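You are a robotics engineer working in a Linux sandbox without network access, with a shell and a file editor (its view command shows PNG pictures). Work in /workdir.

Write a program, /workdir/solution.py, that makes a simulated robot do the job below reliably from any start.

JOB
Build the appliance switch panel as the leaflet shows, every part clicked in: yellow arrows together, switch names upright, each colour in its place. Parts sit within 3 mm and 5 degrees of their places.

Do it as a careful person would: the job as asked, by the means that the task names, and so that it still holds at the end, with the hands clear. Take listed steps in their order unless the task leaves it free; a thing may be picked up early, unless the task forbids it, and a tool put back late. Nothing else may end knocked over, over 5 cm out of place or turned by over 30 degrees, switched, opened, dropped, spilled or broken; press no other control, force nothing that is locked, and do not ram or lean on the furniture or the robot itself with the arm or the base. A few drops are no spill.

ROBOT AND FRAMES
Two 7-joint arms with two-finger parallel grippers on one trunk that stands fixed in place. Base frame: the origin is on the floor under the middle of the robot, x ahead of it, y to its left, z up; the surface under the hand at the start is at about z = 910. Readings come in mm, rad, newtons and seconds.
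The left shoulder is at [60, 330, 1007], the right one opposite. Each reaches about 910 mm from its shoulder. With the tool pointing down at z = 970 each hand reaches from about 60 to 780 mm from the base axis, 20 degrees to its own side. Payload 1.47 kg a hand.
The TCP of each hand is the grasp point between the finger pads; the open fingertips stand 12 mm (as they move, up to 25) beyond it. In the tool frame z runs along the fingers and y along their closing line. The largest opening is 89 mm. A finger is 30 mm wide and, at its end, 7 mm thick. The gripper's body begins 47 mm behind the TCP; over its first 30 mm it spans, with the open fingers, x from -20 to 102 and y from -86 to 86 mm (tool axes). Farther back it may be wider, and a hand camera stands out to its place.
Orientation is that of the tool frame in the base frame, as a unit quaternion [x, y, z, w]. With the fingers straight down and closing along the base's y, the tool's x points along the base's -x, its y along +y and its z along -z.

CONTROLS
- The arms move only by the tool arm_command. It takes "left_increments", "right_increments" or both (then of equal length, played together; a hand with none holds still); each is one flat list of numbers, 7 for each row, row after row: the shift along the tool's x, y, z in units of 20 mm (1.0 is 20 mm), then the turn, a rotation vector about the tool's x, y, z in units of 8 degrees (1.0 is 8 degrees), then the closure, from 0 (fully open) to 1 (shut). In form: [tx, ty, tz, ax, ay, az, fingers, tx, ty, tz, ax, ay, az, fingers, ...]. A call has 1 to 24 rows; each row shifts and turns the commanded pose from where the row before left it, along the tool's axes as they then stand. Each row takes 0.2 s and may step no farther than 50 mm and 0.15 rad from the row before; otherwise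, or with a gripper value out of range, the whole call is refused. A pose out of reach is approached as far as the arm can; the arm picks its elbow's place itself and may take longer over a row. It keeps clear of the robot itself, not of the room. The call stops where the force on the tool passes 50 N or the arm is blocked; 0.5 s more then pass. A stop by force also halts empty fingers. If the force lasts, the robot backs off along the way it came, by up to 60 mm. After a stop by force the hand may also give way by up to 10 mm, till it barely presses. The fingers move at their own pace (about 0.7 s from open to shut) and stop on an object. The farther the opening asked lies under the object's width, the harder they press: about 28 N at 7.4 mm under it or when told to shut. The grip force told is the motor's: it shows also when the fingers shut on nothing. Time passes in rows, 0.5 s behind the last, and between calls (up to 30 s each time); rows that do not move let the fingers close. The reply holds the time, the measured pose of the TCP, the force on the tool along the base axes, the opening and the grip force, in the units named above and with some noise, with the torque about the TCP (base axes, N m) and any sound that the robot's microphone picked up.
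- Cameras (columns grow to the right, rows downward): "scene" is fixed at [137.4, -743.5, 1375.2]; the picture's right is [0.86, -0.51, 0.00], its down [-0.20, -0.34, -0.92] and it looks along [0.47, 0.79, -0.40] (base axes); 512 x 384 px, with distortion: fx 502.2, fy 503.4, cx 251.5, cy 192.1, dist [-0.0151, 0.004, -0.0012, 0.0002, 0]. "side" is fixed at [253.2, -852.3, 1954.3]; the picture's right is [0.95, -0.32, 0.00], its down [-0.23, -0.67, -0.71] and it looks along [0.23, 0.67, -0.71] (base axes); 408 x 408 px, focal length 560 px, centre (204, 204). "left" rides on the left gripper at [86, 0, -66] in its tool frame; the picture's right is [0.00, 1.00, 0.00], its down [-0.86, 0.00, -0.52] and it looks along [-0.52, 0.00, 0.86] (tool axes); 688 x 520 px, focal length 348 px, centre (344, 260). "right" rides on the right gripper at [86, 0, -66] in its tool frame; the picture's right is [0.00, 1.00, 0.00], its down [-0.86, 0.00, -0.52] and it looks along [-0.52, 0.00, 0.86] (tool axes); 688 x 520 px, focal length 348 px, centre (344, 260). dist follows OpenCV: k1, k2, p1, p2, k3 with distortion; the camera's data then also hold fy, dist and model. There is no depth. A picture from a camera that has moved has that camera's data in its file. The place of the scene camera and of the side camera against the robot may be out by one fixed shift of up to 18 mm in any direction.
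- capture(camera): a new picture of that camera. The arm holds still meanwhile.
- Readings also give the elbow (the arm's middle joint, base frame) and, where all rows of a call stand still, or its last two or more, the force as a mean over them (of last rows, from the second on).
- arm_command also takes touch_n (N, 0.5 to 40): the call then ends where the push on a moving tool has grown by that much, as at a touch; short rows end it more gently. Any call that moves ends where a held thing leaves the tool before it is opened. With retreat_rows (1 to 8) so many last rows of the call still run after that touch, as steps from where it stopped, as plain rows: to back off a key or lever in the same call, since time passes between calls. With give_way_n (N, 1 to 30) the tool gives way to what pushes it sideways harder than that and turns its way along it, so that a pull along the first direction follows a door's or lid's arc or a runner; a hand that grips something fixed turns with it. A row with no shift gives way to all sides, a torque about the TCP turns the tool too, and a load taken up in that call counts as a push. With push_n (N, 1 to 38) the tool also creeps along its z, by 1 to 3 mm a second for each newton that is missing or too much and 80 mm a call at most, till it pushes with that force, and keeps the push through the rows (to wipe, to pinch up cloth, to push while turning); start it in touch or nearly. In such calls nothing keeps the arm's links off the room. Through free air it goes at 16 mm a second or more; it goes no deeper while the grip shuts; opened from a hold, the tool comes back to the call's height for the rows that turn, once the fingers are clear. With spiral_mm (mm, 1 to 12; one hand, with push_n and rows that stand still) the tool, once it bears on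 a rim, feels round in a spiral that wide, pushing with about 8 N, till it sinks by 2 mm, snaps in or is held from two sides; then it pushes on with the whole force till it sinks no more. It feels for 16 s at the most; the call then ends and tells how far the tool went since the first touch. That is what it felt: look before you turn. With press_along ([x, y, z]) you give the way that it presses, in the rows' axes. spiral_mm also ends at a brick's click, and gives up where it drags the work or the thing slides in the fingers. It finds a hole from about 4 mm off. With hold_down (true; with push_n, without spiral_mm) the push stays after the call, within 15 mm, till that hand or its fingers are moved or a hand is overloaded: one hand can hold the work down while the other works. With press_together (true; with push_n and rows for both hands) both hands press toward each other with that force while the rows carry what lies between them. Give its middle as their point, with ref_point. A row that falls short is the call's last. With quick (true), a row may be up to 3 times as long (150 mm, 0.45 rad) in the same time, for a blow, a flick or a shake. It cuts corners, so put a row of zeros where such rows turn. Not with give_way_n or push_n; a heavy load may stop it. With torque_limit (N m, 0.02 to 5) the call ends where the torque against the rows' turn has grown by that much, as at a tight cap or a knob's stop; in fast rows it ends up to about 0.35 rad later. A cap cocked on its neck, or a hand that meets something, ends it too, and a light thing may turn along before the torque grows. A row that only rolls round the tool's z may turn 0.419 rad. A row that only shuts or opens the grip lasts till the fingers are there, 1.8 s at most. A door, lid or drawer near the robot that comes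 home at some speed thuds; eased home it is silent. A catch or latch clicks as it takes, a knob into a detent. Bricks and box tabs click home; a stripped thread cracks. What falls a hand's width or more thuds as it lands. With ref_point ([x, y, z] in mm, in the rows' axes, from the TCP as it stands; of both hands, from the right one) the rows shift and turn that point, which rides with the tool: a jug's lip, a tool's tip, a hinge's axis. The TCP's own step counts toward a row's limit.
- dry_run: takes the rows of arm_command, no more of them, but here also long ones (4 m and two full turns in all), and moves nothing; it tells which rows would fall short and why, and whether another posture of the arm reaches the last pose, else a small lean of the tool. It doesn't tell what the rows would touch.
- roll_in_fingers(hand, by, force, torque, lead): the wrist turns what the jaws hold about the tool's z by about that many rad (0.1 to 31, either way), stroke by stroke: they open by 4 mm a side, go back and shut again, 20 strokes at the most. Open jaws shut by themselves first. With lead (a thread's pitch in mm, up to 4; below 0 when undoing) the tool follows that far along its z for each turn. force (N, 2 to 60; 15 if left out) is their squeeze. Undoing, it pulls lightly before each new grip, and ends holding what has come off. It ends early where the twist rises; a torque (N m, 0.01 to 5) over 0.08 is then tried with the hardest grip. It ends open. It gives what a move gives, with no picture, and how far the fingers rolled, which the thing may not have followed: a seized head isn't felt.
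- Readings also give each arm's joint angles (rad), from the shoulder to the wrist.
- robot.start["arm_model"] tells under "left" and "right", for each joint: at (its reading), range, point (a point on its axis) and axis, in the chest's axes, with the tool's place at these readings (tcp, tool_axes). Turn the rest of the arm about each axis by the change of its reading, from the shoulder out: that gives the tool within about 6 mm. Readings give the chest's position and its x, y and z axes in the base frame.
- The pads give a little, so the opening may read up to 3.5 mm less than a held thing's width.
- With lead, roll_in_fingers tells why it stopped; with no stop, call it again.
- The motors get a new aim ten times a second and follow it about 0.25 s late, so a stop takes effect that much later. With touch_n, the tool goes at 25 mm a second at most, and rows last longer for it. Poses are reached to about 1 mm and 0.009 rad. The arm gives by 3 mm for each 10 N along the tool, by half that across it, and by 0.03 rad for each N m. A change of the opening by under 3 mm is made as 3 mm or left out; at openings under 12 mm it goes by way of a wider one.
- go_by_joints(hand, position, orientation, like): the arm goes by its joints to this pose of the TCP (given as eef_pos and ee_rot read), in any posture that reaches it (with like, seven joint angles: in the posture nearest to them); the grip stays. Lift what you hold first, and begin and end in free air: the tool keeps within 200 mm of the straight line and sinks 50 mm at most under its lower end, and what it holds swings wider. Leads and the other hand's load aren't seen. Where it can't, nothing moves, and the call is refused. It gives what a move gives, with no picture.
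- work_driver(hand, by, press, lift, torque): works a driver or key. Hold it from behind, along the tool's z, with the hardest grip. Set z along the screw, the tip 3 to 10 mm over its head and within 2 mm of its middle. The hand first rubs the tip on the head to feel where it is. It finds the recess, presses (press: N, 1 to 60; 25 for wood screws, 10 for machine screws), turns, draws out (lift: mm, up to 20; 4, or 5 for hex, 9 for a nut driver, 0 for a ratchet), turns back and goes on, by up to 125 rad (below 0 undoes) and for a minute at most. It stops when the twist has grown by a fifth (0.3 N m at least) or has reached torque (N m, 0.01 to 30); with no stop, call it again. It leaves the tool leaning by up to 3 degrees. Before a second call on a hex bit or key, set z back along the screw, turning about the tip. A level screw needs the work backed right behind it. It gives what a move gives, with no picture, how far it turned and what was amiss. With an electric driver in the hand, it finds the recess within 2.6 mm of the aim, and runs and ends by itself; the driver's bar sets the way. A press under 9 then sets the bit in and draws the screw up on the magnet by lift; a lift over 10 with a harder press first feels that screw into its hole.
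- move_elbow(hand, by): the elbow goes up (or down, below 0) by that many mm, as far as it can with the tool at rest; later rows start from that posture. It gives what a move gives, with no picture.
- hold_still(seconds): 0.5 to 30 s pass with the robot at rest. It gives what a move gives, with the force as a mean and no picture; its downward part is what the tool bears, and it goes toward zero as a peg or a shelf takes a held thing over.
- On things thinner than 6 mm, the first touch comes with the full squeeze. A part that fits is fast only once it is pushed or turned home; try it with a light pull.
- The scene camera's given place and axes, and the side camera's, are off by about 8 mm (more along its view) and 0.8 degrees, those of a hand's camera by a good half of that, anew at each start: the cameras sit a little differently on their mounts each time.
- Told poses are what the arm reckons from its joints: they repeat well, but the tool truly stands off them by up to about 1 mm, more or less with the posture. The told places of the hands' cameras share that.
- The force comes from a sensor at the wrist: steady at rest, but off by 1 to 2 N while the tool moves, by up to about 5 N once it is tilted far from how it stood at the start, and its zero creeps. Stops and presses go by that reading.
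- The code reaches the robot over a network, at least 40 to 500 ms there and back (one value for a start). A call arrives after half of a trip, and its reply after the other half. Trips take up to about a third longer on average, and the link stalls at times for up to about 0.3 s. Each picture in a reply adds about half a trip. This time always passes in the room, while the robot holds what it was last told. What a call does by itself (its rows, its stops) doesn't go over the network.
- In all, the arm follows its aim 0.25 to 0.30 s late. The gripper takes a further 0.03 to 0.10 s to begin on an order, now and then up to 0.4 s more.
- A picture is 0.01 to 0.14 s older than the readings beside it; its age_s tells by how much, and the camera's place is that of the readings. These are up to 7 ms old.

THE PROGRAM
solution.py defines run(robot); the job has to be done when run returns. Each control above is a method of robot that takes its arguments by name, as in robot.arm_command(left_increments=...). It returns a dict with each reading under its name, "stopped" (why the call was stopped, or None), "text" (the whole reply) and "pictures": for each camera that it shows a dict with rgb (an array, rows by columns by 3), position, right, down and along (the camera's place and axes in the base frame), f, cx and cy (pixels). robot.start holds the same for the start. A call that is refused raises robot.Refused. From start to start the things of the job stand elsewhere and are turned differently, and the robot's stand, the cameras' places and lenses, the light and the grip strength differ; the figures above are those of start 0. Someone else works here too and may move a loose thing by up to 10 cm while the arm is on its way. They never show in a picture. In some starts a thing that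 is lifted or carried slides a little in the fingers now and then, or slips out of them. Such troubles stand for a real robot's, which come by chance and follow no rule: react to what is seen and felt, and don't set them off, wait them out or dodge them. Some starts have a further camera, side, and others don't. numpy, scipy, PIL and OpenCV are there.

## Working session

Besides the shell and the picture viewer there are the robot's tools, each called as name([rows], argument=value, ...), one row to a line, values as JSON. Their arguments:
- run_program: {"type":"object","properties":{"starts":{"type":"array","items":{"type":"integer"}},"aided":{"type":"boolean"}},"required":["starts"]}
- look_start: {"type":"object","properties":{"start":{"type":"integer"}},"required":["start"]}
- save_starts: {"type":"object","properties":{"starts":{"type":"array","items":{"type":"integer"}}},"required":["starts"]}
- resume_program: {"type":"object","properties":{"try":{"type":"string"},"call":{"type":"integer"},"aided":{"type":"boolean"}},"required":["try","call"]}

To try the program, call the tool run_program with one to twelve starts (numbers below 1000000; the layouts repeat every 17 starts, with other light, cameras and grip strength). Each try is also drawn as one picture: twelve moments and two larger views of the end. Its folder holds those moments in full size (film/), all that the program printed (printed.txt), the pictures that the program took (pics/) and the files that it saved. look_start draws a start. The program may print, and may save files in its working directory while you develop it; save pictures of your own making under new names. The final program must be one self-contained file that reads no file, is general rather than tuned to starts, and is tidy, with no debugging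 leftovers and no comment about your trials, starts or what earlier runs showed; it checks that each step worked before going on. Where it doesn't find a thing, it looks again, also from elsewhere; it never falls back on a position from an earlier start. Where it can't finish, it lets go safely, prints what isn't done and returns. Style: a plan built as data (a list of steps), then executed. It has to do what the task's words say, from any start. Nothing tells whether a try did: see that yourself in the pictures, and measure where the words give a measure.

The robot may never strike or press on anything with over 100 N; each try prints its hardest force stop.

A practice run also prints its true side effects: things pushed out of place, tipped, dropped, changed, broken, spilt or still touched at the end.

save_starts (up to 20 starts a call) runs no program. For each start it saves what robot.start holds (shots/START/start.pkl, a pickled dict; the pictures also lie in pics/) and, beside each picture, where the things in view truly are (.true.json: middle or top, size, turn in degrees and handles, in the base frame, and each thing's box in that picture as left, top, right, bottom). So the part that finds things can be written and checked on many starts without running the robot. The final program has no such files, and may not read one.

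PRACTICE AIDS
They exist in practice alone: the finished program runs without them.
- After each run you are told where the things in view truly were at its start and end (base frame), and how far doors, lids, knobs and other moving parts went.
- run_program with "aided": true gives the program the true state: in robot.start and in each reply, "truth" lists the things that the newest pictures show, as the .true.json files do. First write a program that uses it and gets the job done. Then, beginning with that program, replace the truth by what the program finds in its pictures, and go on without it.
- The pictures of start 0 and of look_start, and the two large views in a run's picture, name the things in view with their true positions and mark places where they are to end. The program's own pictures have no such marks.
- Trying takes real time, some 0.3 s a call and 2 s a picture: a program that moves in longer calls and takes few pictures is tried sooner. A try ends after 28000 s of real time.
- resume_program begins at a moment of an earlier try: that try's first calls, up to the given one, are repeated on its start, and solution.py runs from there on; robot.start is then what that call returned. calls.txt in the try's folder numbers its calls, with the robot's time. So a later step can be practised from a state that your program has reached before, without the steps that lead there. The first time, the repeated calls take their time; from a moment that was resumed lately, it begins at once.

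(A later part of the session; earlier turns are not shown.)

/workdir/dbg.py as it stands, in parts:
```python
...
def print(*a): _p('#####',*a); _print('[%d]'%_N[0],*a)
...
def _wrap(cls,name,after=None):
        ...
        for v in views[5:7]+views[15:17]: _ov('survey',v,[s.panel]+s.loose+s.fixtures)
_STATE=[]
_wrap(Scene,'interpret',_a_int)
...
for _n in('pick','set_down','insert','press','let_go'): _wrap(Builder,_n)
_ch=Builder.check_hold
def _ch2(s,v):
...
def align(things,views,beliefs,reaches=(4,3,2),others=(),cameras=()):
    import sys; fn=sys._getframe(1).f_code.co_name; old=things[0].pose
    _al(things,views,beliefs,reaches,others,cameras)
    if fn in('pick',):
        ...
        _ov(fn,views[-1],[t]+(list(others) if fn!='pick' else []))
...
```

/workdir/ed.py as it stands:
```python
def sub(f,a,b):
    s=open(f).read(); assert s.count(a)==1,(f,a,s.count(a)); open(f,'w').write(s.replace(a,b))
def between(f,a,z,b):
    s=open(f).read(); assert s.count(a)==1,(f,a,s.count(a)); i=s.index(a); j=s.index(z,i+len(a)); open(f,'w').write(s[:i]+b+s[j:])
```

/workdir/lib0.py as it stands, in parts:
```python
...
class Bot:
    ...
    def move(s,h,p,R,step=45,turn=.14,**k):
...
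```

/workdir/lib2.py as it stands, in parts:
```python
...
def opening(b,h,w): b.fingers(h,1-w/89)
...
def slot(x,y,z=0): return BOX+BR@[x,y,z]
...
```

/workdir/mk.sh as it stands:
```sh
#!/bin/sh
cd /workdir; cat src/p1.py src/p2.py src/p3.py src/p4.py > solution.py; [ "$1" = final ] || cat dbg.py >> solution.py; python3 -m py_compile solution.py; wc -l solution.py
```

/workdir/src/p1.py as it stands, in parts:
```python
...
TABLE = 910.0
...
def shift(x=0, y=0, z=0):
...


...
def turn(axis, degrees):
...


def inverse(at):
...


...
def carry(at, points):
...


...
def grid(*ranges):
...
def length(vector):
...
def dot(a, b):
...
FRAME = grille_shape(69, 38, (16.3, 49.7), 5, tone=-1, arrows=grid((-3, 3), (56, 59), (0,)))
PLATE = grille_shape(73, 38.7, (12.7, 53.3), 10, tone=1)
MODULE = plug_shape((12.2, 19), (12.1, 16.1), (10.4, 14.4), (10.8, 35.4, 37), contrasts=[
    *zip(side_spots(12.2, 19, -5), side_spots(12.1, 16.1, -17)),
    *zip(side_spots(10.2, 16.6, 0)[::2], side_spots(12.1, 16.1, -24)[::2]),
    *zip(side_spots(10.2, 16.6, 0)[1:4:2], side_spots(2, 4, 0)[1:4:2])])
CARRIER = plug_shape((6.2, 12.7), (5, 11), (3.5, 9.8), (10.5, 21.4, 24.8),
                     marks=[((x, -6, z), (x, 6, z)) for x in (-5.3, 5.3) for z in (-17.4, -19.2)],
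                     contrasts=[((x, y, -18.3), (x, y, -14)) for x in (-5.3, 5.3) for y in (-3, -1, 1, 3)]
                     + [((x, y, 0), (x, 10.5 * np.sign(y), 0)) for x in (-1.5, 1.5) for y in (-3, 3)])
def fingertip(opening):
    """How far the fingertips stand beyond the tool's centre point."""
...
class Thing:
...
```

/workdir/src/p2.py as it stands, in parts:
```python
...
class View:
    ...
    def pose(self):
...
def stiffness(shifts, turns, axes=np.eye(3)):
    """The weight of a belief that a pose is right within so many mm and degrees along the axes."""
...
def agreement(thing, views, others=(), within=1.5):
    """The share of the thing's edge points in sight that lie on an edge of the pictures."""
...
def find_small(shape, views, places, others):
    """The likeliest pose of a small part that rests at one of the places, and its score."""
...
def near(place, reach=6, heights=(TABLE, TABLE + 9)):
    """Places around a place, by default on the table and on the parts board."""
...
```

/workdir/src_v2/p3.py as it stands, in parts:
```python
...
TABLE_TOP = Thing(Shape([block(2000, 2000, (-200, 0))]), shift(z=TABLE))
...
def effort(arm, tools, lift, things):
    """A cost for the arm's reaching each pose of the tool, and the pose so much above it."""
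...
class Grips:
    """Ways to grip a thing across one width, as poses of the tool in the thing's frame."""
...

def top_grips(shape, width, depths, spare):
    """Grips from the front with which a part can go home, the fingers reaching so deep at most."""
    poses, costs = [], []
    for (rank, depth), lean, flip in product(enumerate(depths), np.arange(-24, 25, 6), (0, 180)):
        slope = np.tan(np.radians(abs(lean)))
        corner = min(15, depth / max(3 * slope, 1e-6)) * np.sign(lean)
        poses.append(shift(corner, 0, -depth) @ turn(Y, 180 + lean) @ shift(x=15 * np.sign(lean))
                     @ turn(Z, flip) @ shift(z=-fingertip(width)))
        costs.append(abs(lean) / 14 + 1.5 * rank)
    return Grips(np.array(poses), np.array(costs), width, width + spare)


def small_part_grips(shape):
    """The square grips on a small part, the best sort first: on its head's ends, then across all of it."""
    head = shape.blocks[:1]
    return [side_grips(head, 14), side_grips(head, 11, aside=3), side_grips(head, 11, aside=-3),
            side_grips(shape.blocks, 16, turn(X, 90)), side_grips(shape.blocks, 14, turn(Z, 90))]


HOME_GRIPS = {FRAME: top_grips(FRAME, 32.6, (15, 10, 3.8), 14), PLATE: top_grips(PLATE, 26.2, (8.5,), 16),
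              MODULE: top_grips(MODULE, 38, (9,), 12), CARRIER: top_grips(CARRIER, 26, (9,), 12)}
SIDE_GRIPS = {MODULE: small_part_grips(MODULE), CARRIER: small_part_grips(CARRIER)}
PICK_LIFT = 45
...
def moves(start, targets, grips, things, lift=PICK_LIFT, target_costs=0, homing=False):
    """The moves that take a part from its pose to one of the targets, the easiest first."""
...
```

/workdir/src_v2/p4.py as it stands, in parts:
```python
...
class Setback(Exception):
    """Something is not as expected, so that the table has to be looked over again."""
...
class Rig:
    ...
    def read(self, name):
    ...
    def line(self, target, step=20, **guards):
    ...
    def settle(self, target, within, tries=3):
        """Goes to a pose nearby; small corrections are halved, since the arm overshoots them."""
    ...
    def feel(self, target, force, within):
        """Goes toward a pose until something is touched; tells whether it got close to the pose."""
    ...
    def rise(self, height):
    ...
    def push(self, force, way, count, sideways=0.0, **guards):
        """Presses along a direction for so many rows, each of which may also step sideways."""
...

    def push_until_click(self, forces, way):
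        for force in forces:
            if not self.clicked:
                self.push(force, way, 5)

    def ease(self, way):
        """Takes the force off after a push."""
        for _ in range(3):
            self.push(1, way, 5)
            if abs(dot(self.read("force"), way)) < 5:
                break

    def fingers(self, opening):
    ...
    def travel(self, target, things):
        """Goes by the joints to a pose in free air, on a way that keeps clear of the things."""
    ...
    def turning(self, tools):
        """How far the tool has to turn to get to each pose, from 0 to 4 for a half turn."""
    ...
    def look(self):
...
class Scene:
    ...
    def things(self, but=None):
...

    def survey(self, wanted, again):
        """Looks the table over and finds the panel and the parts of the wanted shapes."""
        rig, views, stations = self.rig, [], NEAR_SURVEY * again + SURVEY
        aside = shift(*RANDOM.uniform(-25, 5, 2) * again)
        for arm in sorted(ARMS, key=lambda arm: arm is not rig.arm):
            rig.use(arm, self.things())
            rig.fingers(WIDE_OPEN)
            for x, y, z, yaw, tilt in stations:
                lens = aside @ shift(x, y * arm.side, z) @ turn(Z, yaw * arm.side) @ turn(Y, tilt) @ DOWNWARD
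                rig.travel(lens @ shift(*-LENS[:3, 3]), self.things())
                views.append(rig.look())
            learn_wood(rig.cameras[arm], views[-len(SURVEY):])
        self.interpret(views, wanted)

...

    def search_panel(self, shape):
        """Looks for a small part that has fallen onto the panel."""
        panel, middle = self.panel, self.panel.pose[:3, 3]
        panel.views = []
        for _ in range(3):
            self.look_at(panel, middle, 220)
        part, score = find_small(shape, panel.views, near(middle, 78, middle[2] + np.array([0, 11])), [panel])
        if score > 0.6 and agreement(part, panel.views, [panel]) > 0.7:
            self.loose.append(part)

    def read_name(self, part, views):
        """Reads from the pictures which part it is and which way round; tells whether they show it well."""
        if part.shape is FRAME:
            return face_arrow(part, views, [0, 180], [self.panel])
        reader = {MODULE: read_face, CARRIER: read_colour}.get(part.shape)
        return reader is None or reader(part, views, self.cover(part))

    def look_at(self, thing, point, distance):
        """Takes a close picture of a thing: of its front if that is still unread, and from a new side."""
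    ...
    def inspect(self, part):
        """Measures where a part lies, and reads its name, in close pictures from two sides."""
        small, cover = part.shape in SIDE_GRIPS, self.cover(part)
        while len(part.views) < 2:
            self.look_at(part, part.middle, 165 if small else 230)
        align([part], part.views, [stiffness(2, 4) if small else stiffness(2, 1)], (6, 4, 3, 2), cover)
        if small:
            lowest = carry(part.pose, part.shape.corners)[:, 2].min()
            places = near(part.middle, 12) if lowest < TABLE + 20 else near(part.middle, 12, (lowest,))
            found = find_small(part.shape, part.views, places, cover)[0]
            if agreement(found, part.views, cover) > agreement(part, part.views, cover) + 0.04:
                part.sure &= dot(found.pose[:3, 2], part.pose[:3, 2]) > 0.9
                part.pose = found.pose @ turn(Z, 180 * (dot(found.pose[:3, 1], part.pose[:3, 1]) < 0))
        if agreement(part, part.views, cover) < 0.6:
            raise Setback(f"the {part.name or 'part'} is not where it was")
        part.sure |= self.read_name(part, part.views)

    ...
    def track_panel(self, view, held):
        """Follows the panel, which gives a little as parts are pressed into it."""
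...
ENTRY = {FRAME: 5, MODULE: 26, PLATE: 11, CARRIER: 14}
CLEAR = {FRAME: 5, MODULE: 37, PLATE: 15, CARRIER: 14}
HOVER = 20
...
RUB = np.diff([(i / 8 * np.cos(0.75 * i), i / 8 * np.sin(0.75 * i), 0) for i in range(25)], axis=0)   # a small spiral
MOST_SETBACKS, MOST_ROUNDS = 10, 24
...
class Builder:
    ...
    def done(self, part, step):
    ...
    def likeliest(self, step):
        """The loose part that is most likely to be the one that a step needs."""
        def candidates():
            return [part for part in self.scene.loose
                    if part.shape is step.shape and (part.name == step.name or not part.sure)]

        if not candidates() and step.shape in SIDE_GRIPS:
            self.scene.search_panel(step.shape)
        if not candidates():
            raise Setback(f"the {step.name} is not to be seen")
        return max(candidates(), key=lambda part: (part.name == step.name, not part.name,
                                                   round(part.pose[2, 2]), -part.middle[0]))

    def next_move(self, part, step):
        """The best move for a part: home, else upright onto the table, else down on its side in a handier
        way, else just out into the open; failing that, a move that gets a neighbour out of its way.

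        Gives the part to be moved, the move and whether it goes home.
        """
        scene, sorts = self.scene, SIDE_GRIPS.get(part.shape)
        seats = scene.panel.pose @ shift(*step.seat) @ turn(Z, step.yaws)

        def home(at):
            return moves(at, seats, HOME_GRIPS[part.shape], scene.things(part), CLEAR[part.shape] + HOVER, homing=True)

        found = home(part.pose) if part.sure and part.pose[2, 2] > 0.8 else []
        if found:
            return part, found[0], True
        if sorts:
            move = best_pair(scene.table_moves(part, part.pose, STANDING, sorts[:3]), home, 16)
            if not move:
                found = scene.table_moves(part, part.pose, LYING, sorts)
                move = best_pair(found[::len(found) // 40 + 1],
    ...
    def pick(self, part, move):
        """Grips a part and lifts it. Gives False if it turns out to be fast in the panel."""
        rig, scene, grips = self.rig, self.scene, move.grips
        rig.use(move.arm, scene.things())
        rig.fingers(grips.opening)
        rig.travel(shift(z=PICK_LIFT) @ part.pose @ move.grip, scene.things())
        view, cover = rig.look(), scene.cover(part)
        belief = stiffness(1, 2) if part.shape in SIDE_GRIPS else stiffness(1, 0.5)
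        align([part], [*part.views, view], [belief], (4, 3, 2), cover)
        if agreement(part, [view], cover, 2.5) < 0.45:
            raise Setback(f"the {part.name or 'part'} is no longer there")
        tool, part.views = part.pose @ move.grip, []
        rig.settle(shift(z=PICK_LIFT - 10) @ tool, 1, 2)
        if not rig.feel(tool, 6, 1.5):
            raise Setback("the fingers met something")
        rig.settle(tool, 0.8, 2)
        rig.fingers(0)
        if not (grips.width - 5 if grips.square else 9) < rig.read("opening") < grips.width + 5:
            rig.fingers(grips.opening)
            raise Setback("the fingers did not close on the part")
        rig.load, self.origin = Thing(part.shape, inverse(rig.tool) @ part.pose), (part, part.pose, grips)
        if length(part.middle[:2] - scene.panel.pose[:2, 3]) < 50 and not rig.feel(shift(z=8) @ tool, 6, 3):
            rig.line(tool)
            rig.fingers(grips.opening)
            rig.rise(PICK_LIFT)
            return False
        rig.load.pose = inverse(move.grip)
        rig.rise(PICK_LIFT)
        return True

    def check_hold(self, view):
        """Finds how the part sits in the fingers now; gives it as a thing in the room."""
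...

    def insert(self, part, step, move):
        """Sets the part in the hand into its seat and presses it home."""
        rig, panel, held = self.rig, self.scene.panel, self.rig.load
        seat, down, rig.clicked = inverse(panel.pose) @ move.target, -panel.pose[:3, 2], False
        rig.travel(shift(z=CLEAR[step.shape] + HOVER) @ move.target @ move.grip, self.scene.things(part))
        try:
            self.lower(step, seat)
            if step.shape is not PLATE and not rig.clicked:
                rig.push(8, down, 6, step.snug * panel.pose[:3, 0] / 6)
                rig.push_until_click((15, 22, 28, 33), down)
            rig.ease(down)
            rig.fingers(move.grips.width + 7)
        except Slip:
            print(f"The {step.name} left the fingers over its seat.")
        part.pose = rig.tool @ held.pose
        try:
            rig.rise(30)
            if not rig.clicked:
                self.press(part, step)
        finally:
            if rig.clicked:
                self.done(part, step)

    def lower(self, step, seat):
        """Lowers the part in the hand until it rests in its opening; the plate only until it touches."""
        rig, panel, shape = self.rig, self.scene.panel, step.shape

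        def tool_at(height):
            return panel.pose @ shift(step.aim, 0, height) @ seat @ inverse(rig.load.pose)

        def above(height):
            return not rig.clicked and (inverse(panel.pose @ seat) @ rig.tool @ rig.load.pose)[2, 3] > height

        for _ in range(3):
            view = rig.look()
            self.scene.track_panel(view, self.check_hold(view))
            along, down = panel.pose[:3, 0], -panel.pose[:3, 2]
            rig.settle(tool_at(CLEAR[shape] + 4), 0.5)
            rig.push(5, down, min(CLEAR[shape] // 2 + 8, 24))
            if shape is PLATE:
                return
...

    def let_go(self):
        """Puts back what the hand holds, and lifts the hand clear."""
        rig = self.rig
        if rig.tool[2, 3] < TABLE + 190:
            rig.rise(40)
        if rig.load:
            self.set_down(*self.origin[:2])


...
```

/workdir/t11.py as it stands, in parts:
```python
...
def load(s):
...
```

```bash
cd /workdir && python3 - <<'E'
from ed import *
between('src/p3.py','def top_grips(','def small_part_grips','''def top_grips(width, depths, spare, limit=-np.inf):
    """Grips from the front with which a part can go home, the fingers reaching so deep at most.

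    Behind the part's front the fingers stay beyond a limit in x, so as not to land on its neighbour.
    """
    poses, costs = [], []
    for (rank, depth), lean, flip in product(enumerate(depths), np.arange(-24, 25, 6), (0, 180)):
        slope = np.tan(np.radians(abs(lean)))
        corner = min(15, depth / max(3 * slope, 1e-6)) * np.sign(lean)
        tips = shift(corner, 0, -depth) @ turn(Y, 180 + lean) @ shift(x=15 * np.sign(lean))
        pad = carry(tips, grid(np.arange(-15, 16), (0,), np.arange(-15, 1)))
        aside = max(limit - pad[pad[:, 2] < 0.5, 0].min(), 0)
        poses.append(shift(x=aside) @ tips @ turn(Z, flip) @ shift(z=-fingertip(width)))
        costs.append(abs(lean) / 14 + 1.5 * rank)
    return Grips(np.array(poses), np.array(costs), width, width + spare)


''')
between('src/p3.py','HOME_GRIPS = {','SIDE_GRIPS =','''HOME_GRIPS = {FRAME: top_grips(32.6, (15, 10, 3.8), 14), PLATE: top_grips(26.2, (8.5,), 16),
              MODULE: top_grips(38, (9,), 12, -10.5), CARRIER: top_grips(26, (9,), 12)}
''')
between('src/p4.py','    def push_until_click(','    def ease(','''    def push_home(self, way):
        """Presses ever harder until it clicks, giving way to the force that this builds up sideways."""
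        for force in (12, 17, 22, 26, 30, 34, 38, 38):
            if not self.clicked:
                felt = self.read("force")
                self.push(force, way, 5, (felt - dot(felt, way) * way) / 25)
        if not self.clicked:
            self.line(pose(place=2.5 * way) @ self.tool, 0.5)

''')
between('src/p4.py','    def search_panel(','    def read_name(','''    def search_panel(self, shape, seat):
        """Looks for a small part that has fallen onto the panel, or has been left in its opening."""
        panel, middle = self.panel, self.panel.pose[:3, 3]
        panel.views = []
        for _ in range(3):
            self.look_at(panel, middle, 220)
        trials = [Thing(shape, panel.pose @ shift(x, seat[1], seat[2] + 1)) for x in range(seat[0], 26, 5)]
        for trial in trials:
            align([trial], panel.views, [stiffness(2, 2)], (4, 3, 2), [panel])
        trials.append(find_small(shape, panel.views, near(middle, 78, middle[2] + np.array([0, 11])), [panel])[0])
        scores = [agreement(trial, panel.views, [panel]) for trial in trials]
        if max(scores) > 0.75:
            self.loose.append(trials[np.argmax(scores)])

''')
sub('src/p4.py','self.scene.search_panel(step.shape)','self.scene.search_panel(step.shape, step.seat)')
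sub('src/p4.py','''        while len(part.views) < 2:
            self.look_at(part, part.middle, 165 if small else 230)''','''        while len(part.views) < 2:
            self.look_at(part, part.middle + 20 * Z * self.on_panel(part), 165 if small else 230)''')
sub('src/p4.py','''    def survey(self, wanted, again):''','''    def on_panel(self, part):
        return length(part.middle[:2] - self.panel.pose[:2, 3]) < 100 and part.middle[2] > TABLE + 70

    def survey(self, wanted, again):''')
sub('src/p4.py','if length(part.middle[:2] - scene.panel.pose[:2, 3]) < 50 and not','if scene.on_panel(part) and not')
sub('src/p4.py','''        seats = scene.panel.pose @ shift(*step.seat) @ turn(Z, step.yaws)

        def home(at):
            return moves(at, seats, HOME_GRIPS[part.shape], scene.things(part), CLEAR[part.shape] + HOVER, homing=True)
''','''        seat, grips = scene.panel.pose @ shift(*step.seat), HOME_GRIPS[part.shape]

        def home(at):
            found = [moves(at, (seat @ way)[None], replace(grips, poses=way @ grips.poses), scene.things(part),
                           CLEAR[part.shape] + HOVER, homing=True) for way in turn(Z, step.yaws)]
            return sorted(sum(found, []), key=lambda move: move.cost)
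''')
between('src/p4.py','    def insert(','    def let_go(','''    def insert(self, part, step, move):
        """Sets the part in the hand into its seat and presses it home."""
        rig, panel, held = self.rig, self.scene.panel, self.rig.load
        seat, down, rig.clicked = inverse(panel.pose) @ move.target, -panel.pose[:3, 2], False
        rig.travel(shift(z=CLEAR[step.shape] + HOVER) @ move.target @ move.grip, self.scene.things(part))
        try:
            if self.lower(step, seat) and not rig.clicked:
                rig.push(8, down, 6, step.snug * panel.pose[:3, 0] / 6)
                rig.push_home(down)
            rig.ease(down)
            rig.fingers(move.grips.width + 7)
        except Slip:
            print(f"The {step.name} left the fingers over its seat.")
        part.pose = rig.tool @ held.pose
        try:
            rig.rise(30)
            if not rig.clicked:
                self.press(part, step)
        finally:
            if rig.clicked:
                self.done(part, step)

    def lower(self, step, seat):
        """Lowers the part in the hand into its opening; tells whether it is deep enough to be pushed home.

        The plate only goes down until it touches, since the fingers that hold it stand on the modules.
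        """
        rig, panel, shape = self.rig, self.scene.panel, step.shape

        def tool_at(height):
            return panel.pose @ shift(step.aim, 0, height) @ seat @ inverse(rig.load.pose)

        def above(height):
            return not rig.clicked and (inverse(panel.pose @ seat) @ rig.tool @ rig.load.pose)[2, 3] > height

        for _ in range(3):
            view = rig.look()
            self.scene.track_panel(view, self.check_hold(view))
            along, down = panel.pose[:3, 0], -panel.pose[:3, 2]
            rig.settle(tool_at(CLEAR[shape] + 4), 0.5)
            rig.push(5, down, min(CLEAR[shape] // 2 + 8, 24))
            if shape is PLATE:
                return False
            if above(ENTRY[shape] - 2):
                rig.push(10, down, 2, spiral_mm=4)
            for side in (1.5, -3):
                if above(5):
                    rig.push(5, down, 10, side * along / 10)
            if not above(0.7 * ENTRY[shape]):
                return not above(5)
            rig.ease(down)
            rig.line(tool_at(CLEAR[shape] + HOVER), 10)
        raise Setback(f"the {step.name} does not find its opening")

    def press(self, part, step):
        """Presses a part that lies in its seat with the fingertips, and rubs it in if it is caught.

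        On a module they stand apart, to either side of its rocker or its slot.
        """
        rig, seat = self.rig, self.scene.panel.pose @ shift(*step.seat)
        touches, down = top_grips(32 * (step.shape is MODULE), (0,), 0), -seat[:3, 2]
        tools = seat @ touches.poses
        tool = tools[np.argmin(touches.costs + effort(rig.arm, tools, 45, [TABLE_TOP]) + 0.1 * rig.turning(tools))]

        def height():
            return dot(tool[:3, 3] - rig.tool[:3, 3], down)

        rig.fingers(touches.opening)
        rig.travel(shift(z=45) @ tool, self.scene.things())
        if rig.feel(pose(place=-16 * down) @ tool, 5, 2):
            rig.settle(pose(place=-16 * down) @ tool, 0.7, 2)
            rig.push(6, down, 14)
            for way in (RUB, -RUB):
                if height() > 3.2 and not rig.clicked:
                    rig.push(5, down, len(way), way)
                    rig.push(6, down, 8, -way.sum(0) / 8)
            part.pose = seat @ shift(z=max(height(), 0))
            if -3 < height() < 4:
                rig.push_home(down)
            rig.ease(down)
        rig.rise(35)

''')
sub('dbg.py',"_STATE=[]","_STATE=[]; MOST_SETBACKS=6")
sub('dbg.py',"_ch=Builder.check_hold","_wrap(Scene,'search_panel')\n_ch=Builder.check_hold")
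E
./mk.sh; cat t11.py | head -60; python3 - <<'E'
exec(''.join(open(f'/workdir/src/p{i}.py').read() for i in(1,2,3,4)))
np.set_printoptions(precision=1,suppress=True)
for p in HOME_GRIPS[MODULE].poses[::2]: print(carry(p,np.array([[-15,0,fingertip(38)],[15,0,fingertip(38)]]))[:,[0,2]].ravel())
E
```

```text
1715 solution.py
import time,sys,pickle
exec(''.join(open(f'src/p{i}.py').read() for i in(1,2,3,4)))
np.set_printoptions(precision=1,suppress=True,linewidth=200)
class Fake:
    class Refused(Exception): pass
    def __init__(s,n):
        s.start=dict(pickle.load(open(f'shots/{n}/start.pkl','rb'))); s.n=0
    def go_by_joints(s,hand,position,like,orientation):
        s.n+=1; return {'text':'','stopped':None,hand+'_eef_pos':position,hand+'_ee_rot':orientation,hand+'_joint angles':like}
def put(rig,T):
    a,c=rig.arm.postures(T[None]); assert np.isfinite(c[0]); h=rig.arm.name
    rig.readings={**rig.readings,**rig.robot.go_by_joints(h,T[:3,3],a[0],Rotation.from_matrix(T[:3,:3]).as_quat())}
def fingers(rig,o): rig.readings={**rig.readings,rig.arm.name+'_opening':o}
class FV:
    def __init__(s,T): s.pose=T@LENS
Rig.fingers=fingers; Rig.look=lambda r:FV(r.tool)
def load(s):
    b=Builder(Fake(s)); sc=b.scene; rig=b.rig
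    sc.interpret=lambda *a:0
    globals()['learn_wood']=lambda *a:0
    sc.survey([],False)
    th,sc.spots=pickle.load(open(f'v/scene{s}.pkl','rb')); th=[Thing([FRAME,PLATE,MODULE,CARRIER,BOX,BOARD,LEAFLET][i],p,n) for i,p,n in th]
    if s==1:
        t=[t for t in th if t.name=='brown fuse carrier'][0]; t.pose=shift(619,281,943.8)@turn(Z,169)
    sc.panel,sc.fixtures,sc.loose=th[0],th[1:3],th[3:]
    return b,sc,rig
def sim(s):
    t0=time.time(); b,sc,rig=load(s); out=[]
    def insp(p):
        while len(p.views)<2: sc.look_at(p,p.middle,165 if p.shape in SIDE_GRIPS else 230)
        p.sure=True
    sc.inspect=insp
    for i in range(2): sc.look_at(sc.panel,sc.panel.pose[:3,3],210)
    for step in PLAN:
        o=step.name[:3]+step.name.split()[1][0]+':'
        for k in range(6):
          try:
            part=b.likeliest(step); insp(part); p,m,h=b.next_move(part,step)
            tl=lambda T:'%.0f'%(np.degrees(np.arccos(min(1,-T[2,2])))*np.sign(T[2,0]+1e-6))
            sort=[g is m.grips for g in SIDE_GRIPS.get(p.shape,[])]
            o+=' %s%s%s%s(%s>%s c%.1f)'%('' if p is part else 'NEIGH',m.arm.name[0],'H' if h else 'U' if m.target[2,2]>.9 else 'L',sort.index(True) or '' if any(sort) else 'ROUGH' if not h else '',tl(p.pose@m.grip),tl(m.target@m.grip),m.cost) if not h or m.cost>1.3 else ''
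            rig.use(m.arm,sc.things()); rig.fingers(m.grips.opening); rig.travel(shift(z=45)@p.pose@m.grip,sc.things())
            rig.fingers(m.grips.width); rig.load=Thing(p.shape,inverse(m.grip))
            rig.travel(shift(z=CLEAR[p.shape]+HOVER if h else 45)@m.target@m.grip,sc.things(p)); rig.load=None
            if h:
                sc.loose.remove(p); sc.panel.shape=joined(sc.panel.shape,p.shape,np.array(step.seat)); break
            p.pose=m.target if m.grips.square else shift(*m.target[:2,3],910)@resting(p.shape,(turn(Z,heading(m.target@m.grip))@turn(Y,90))[None])[0]; p.views=[rig.look()]
          except Setback as e:
            o+=' !!!'+str(e); rig.load=None; put(rig,rig.arm.rest)
            if k>1: break
        out.append(o)
    print(s,'t%.0f'%(time.time()-t0),rig.robot.n,' | '.join(out),flush=True)
if __name__=='__main__':
    for s in map(int,sys.argv[1:]): sim(s)
[21.   3.2 -6.4 -9. ]
[20.8  0.3 -7.7 -9. ]
[20.7 -2.8 -8.6 -9. ]
[20.3 -5.9 -9.6 -9. ]
[ 19.5  -9.  -10.5  -9. ]
[ 19.3  -9.  -10.5  -5.9]
[ 18.8  -9.  -10.5  -2.8]
[ 18.   -9.  -10.5   0.3]
[ 10.5  -9.  -16.9   3.2]
```

```bash
cd /workdir && export OMP_NUM_THREADS=1 OPENBLAS_NUM_THREADS=1; (timeout 560 python3 t11.py 0 1 2 3 4 5 6 7 8 > v/a.txt 2>&1 &  timeout 560 python3 t11.py 9 10 11 12 13 14 15 16 > v/b.txt 2>&1; wait); cat v/a.txt v/b.txt | cut -c1-700
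```

```text
0 t48 268 grif: | reds: lU(52>-38 c1.1) | blus: rL(61>60 c2.0) lU(52>-38 c0.9) | blas: lL(8>8 c1.2) lU(-37>52 c0.9) | fusm: rU(46>-38 c0.9) | fusm: rL(35>45 c1.3) lU(52>-38 c0.9) | fusm: rU(59>-30 c1.5) | facp: | brof: lL(59>38 c3.1) lU(60>-30 c3.0) | blaf: lU(52>-30 c2.8) | redf: lU2(61>-30 c3.0)
1 t44 214 grif: lH(-6>-6 c1.4) | reds: lL(24>23 c0.7) rU(52>-38 c0.8) | blus: lL(31>30 c0.9) rU(52>-38 c0.8) | blas: lU(-22>52 c1.6) | fusm: rU(52>-38 c1.1) | fusm: rL(8>8 c0.7) rU(52>-38 c0.8) | fusm: rU(-30>60 c2.1) | facp: | brof: | blaf: lL(23>22 c2.8) lU(60>-30 c2.7) | redf: lU(54>-30 c3.4)
2 t47 230 grif: | reds: lL(43>53 c1.1) lU(-30>60 c1.0) | blus: rL3(16>15 c0.5) lU(-38>52 c1.0) | blas: lU(53>-38 c0.8) | fusm: | fusm: rU(-30>60 c1.5) | fusm: rL(26>45 c0.9) rU(-30>60 c1.0) | facp: | brof: lU(53>-30 c2.9) | blaf: lU(64>-15 c2.3) | redf: lU(56>-30 c3.1)
3 t45 247 grif: | reds: lU(-38>52 c1.2) | blus: lL(39>45 c1.3) rU(52>-38 c0.9) | blas: lU(-30>60 c1.4) | fusm: lL(7>8 c0.8) lU(60>-30 c1.2) | fusm: rU(61>-38 c1.0) | fusm: rL(31>30 c0.9) lU(-37>52 c1.1) | facp: | brof: lL3(10>30 c2.8) rU(60>-30 c2.8) | blaf: lL(-4>0 c2.2) rU(60>-30 c2.7) | redf: lU(65>-15 c1.8)
4 t47 231 grif: | reds: lU1(53>-38 c1.9) | blus: | blas: lU(-23>68 c3.1) | fusm: rL(24>23 c0.9) lU(52>-38 c0.8) | fusm: lL(15>15 c1.2) lU(52>-38 c0.8) | fusm: lL(15>15 c1.1) lU(52>-38 c0.8) | facp: | brof: lLROUGH(0>0 c3.5) lL(-8>-8 c2.7) rU(60>-30 c2.7) | blaf: lL(5>0 c2.4) lU(60>-30 c2.7) | redf: lU(49>-30 c2.6)
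5 t50 247 grif: | reds: lU(-21>68 c1.9) | blus: lU(52>-38 c0.8) | blas: rU(43>-38 c0.7) | fusm: rL(-23>-23 c0.8) lU(52>-38 c0.8) | fusm: rL(-22>-23 c0.8) lU(52>-38 c0.9) | fusm: rL3(21>38 c0.6) lU(52>-38 c0.8) | facp: | brof: lU(-13>68 c2.7) | blaf: lLROUGH(15>15 c2.0) lU(60>-30 c3.8) | redf: lL3(-21>-38 c2.8) rU(60>-30 c2.7)
6 t51 264 grif: | reds: lU(53>-38 c0.9) | blus: rL(37>30 c0.9) rU(52>-38 c0.8) | blas: lU(47>-38 c1.4) | fusm: lL(38>38 c1.6) rU(52>-38 c0.8) | fusm: rL(-16>-15 c1.0) lU(-37>52 c0.9) | fusm: rL(-15>-15 c0.7) lU(-30>60 c1.0) | facp: | brof: lL(1>0 c2.1) rU(60>-30 c2.7) | blaf: lU1(50>-30 c4.1) | redf: lL3(-10>0 c2.7) rU(60>-30 c2.7)
7 t40 192 grif: | reds: lU(-31>60 c1.3) | blus: lU(-27>52 c1.1) | blas: | fusm: | fusm: rL2(-2>0 c1.4) lU(52>-38 c0.8) | fusm: rL3(19>38 c0.5) rU(52>-38 c0.9) | facp: | brof: lU(-35>52 c4.1) | blaf: lU(64>-15 c1.9) | redf: lL3(4>0 c2.1) lU(60>-30 c2.7)
8 t35 163 grif: | reds: lL(0>0 c0.6) lU(52>-38 c0.8) | blus: lH(18>18 c1.3) | blas: lH(-24>-24 c1.7) | fusm: | fusm: rU(-30>60 c1.8) | fusm: rU(43>-38 c0.7) | facp: | brof: lU(-14>68 c2.6) | blaf: lU(50>-30 c2.4) | redf: lU(-40>52 c3.6)
9 t49 255 grif: | reds: lU(52>-38 c0.9) | blus: rL(23>23 c0.7) lU(52>-38 c0.8) | blas: rL(30>30 c0.7) lU(-30>60 c1.0) | fusm: rU(-37>53 c1.0) | fusm: rL(15>15 c0.8) lU(52>-38 c0.8) | fusm: rL3(14>30 c0.6) lU(-38>52 c1.0) | facp: | brof: lU(-15>68 c2.6) | blaf: lL(3>0 c2.4) lU(60>-30 c2.8) | redf: lU(-11>68 c2.1)
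10 t42 236 grif: | reds: lU(-38>52 c1.2) | blus: lU(-23>68 c3.3) | blas: lL(-23>-23 c1.1) rU(-30>60 c1.3) | fusm: rU(59>-30 c1.2) | fusm: rU(53>-38 c1.1) | fusm: rU(-38>52 c1.4) | facp: | brof: lL(-6>-15 c3.0) lU(60>-30 c2.9) | blaf: lL(37>37 c3.2) lU(60>-30 c2.7) | redf: lU(52>-30 c2.7)
11 t53 252 grif: | reds: lU(52>-38 c0.8) | blus: lL3(1>0 c0.4) rU(52>-38 c0.8) | blas: lU(53>-38 c0.8) | fusm: rU(52>-38 c0.9) | fusm: lL3(-7>-8 c1.3) rU(52>-38 c0.8) | fusm: lL(30>30 c0.9) lU(52>-38 c0.8) | facp: | brof: lL(-7>0 c2.5) lU(60>-30 c2.8) | blaf: lLROUGH(0>0 c2.8) rU(60>-30 c2.7) | redf: lL(15>22 c2.5) lU(60>-30 c2.7)
12 t56 233 grif: | reds: lU(42>-30 c0.5) | blus: lL1(8>8 c1.4) rU(-38>52 c0.9) | blas: lL(0>0 c0.6) lU(52>-38 c0.8) | fusm: rL1(-7>-8 c1.4) rU(-38>52 c0.9) | fusm: rL(23>23 c0.7) rU(-30>60 c1.0) | fusm: rL3(23>23 c0.5) lU(52>-38 c0.8) | facp: | brof: lL(-3>-15 c2.9) rU(60>-30 c2.7) | blaf: lU(-8>68 c2.3) | redf: lU(-31>52 c4.3)
13 t55 216 grif: | reds: lU(42>-38 c0.6) | blus: lL(0>0 c0.9) lU(-30>60 c1.0) | blas: lL(8>8 c1.8) lU(52>-38 c0.8) | fusm: rL(18>0 c0.7) rU(52>-38 c0.8) | fusm: lL1(7>8 c1.9) lU(52>-38 c0.8) | fusm: lU(22>-45 c2.9) | facp: | brof: lL(31>23 c2.7) rU(60>-30 c2.7) | blaf: lL3(-0>0 c1.5) rU(60>-30 c3.4) | redf: lU(63>-15 c2.1)
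14 t45 223 grif: lH(12>12 c1.3) | reds: lL(23>23 c0.7) rU(52>-38 c0.8) | blus: lU(-29>-30 c0.3) | blas: lU(51>-38 c1.1) | fusm: | fusm: lU(52>-38 c0.8) | fusm: rL(8>8 c0.7) rU(52>-38 c0.8) | facp: | brof: lL(7>0 c2.2) rU(60>-30 c2.7) | blaf: lL(5>8 c2.5) rU(60>-30 c2.7) | redf: lL3(5>0 c2.2) lU(60>-30 c2.7)
15 t45 226 grif: | reds: lL(27>15 c0.9) lU(52>-38 c0.8) | blus: rL(23>23 c0.7) lU(52>-38 c0.8) | blas: lU(53>-38 c1.0) | fusm: | fusm: rU(-22>68 c1.2) | fusm: lLROUGH(22>22 c3.3) lU(-30>60 c1.0) | facp: | brof: lU(64>-23 c2.5) | blaf: lL(9>15 c3.1) rU(60>-30 c2.7) | redf: lL(8>8 c2.8) rU(60>-30 c2.7)
16 t39 212 grif: | reds: lU(-38>68 c1.4) | blus: lU(52>-38 c1.2) | blas: lU(-31>60 c1.3) | fusm: rU(-37>53 c0.9) | fusm: rL(-16>-15 c0.8) rU(52>-38 c0.8) | fusm: rU(-36>45 c0.8) | facp: | brof: lU(58>-30 c3.5) | blaf: lL(5>8 c2.5) rU(60>-30 c2.8) | redf: lU(-13>68 c2.6)
```

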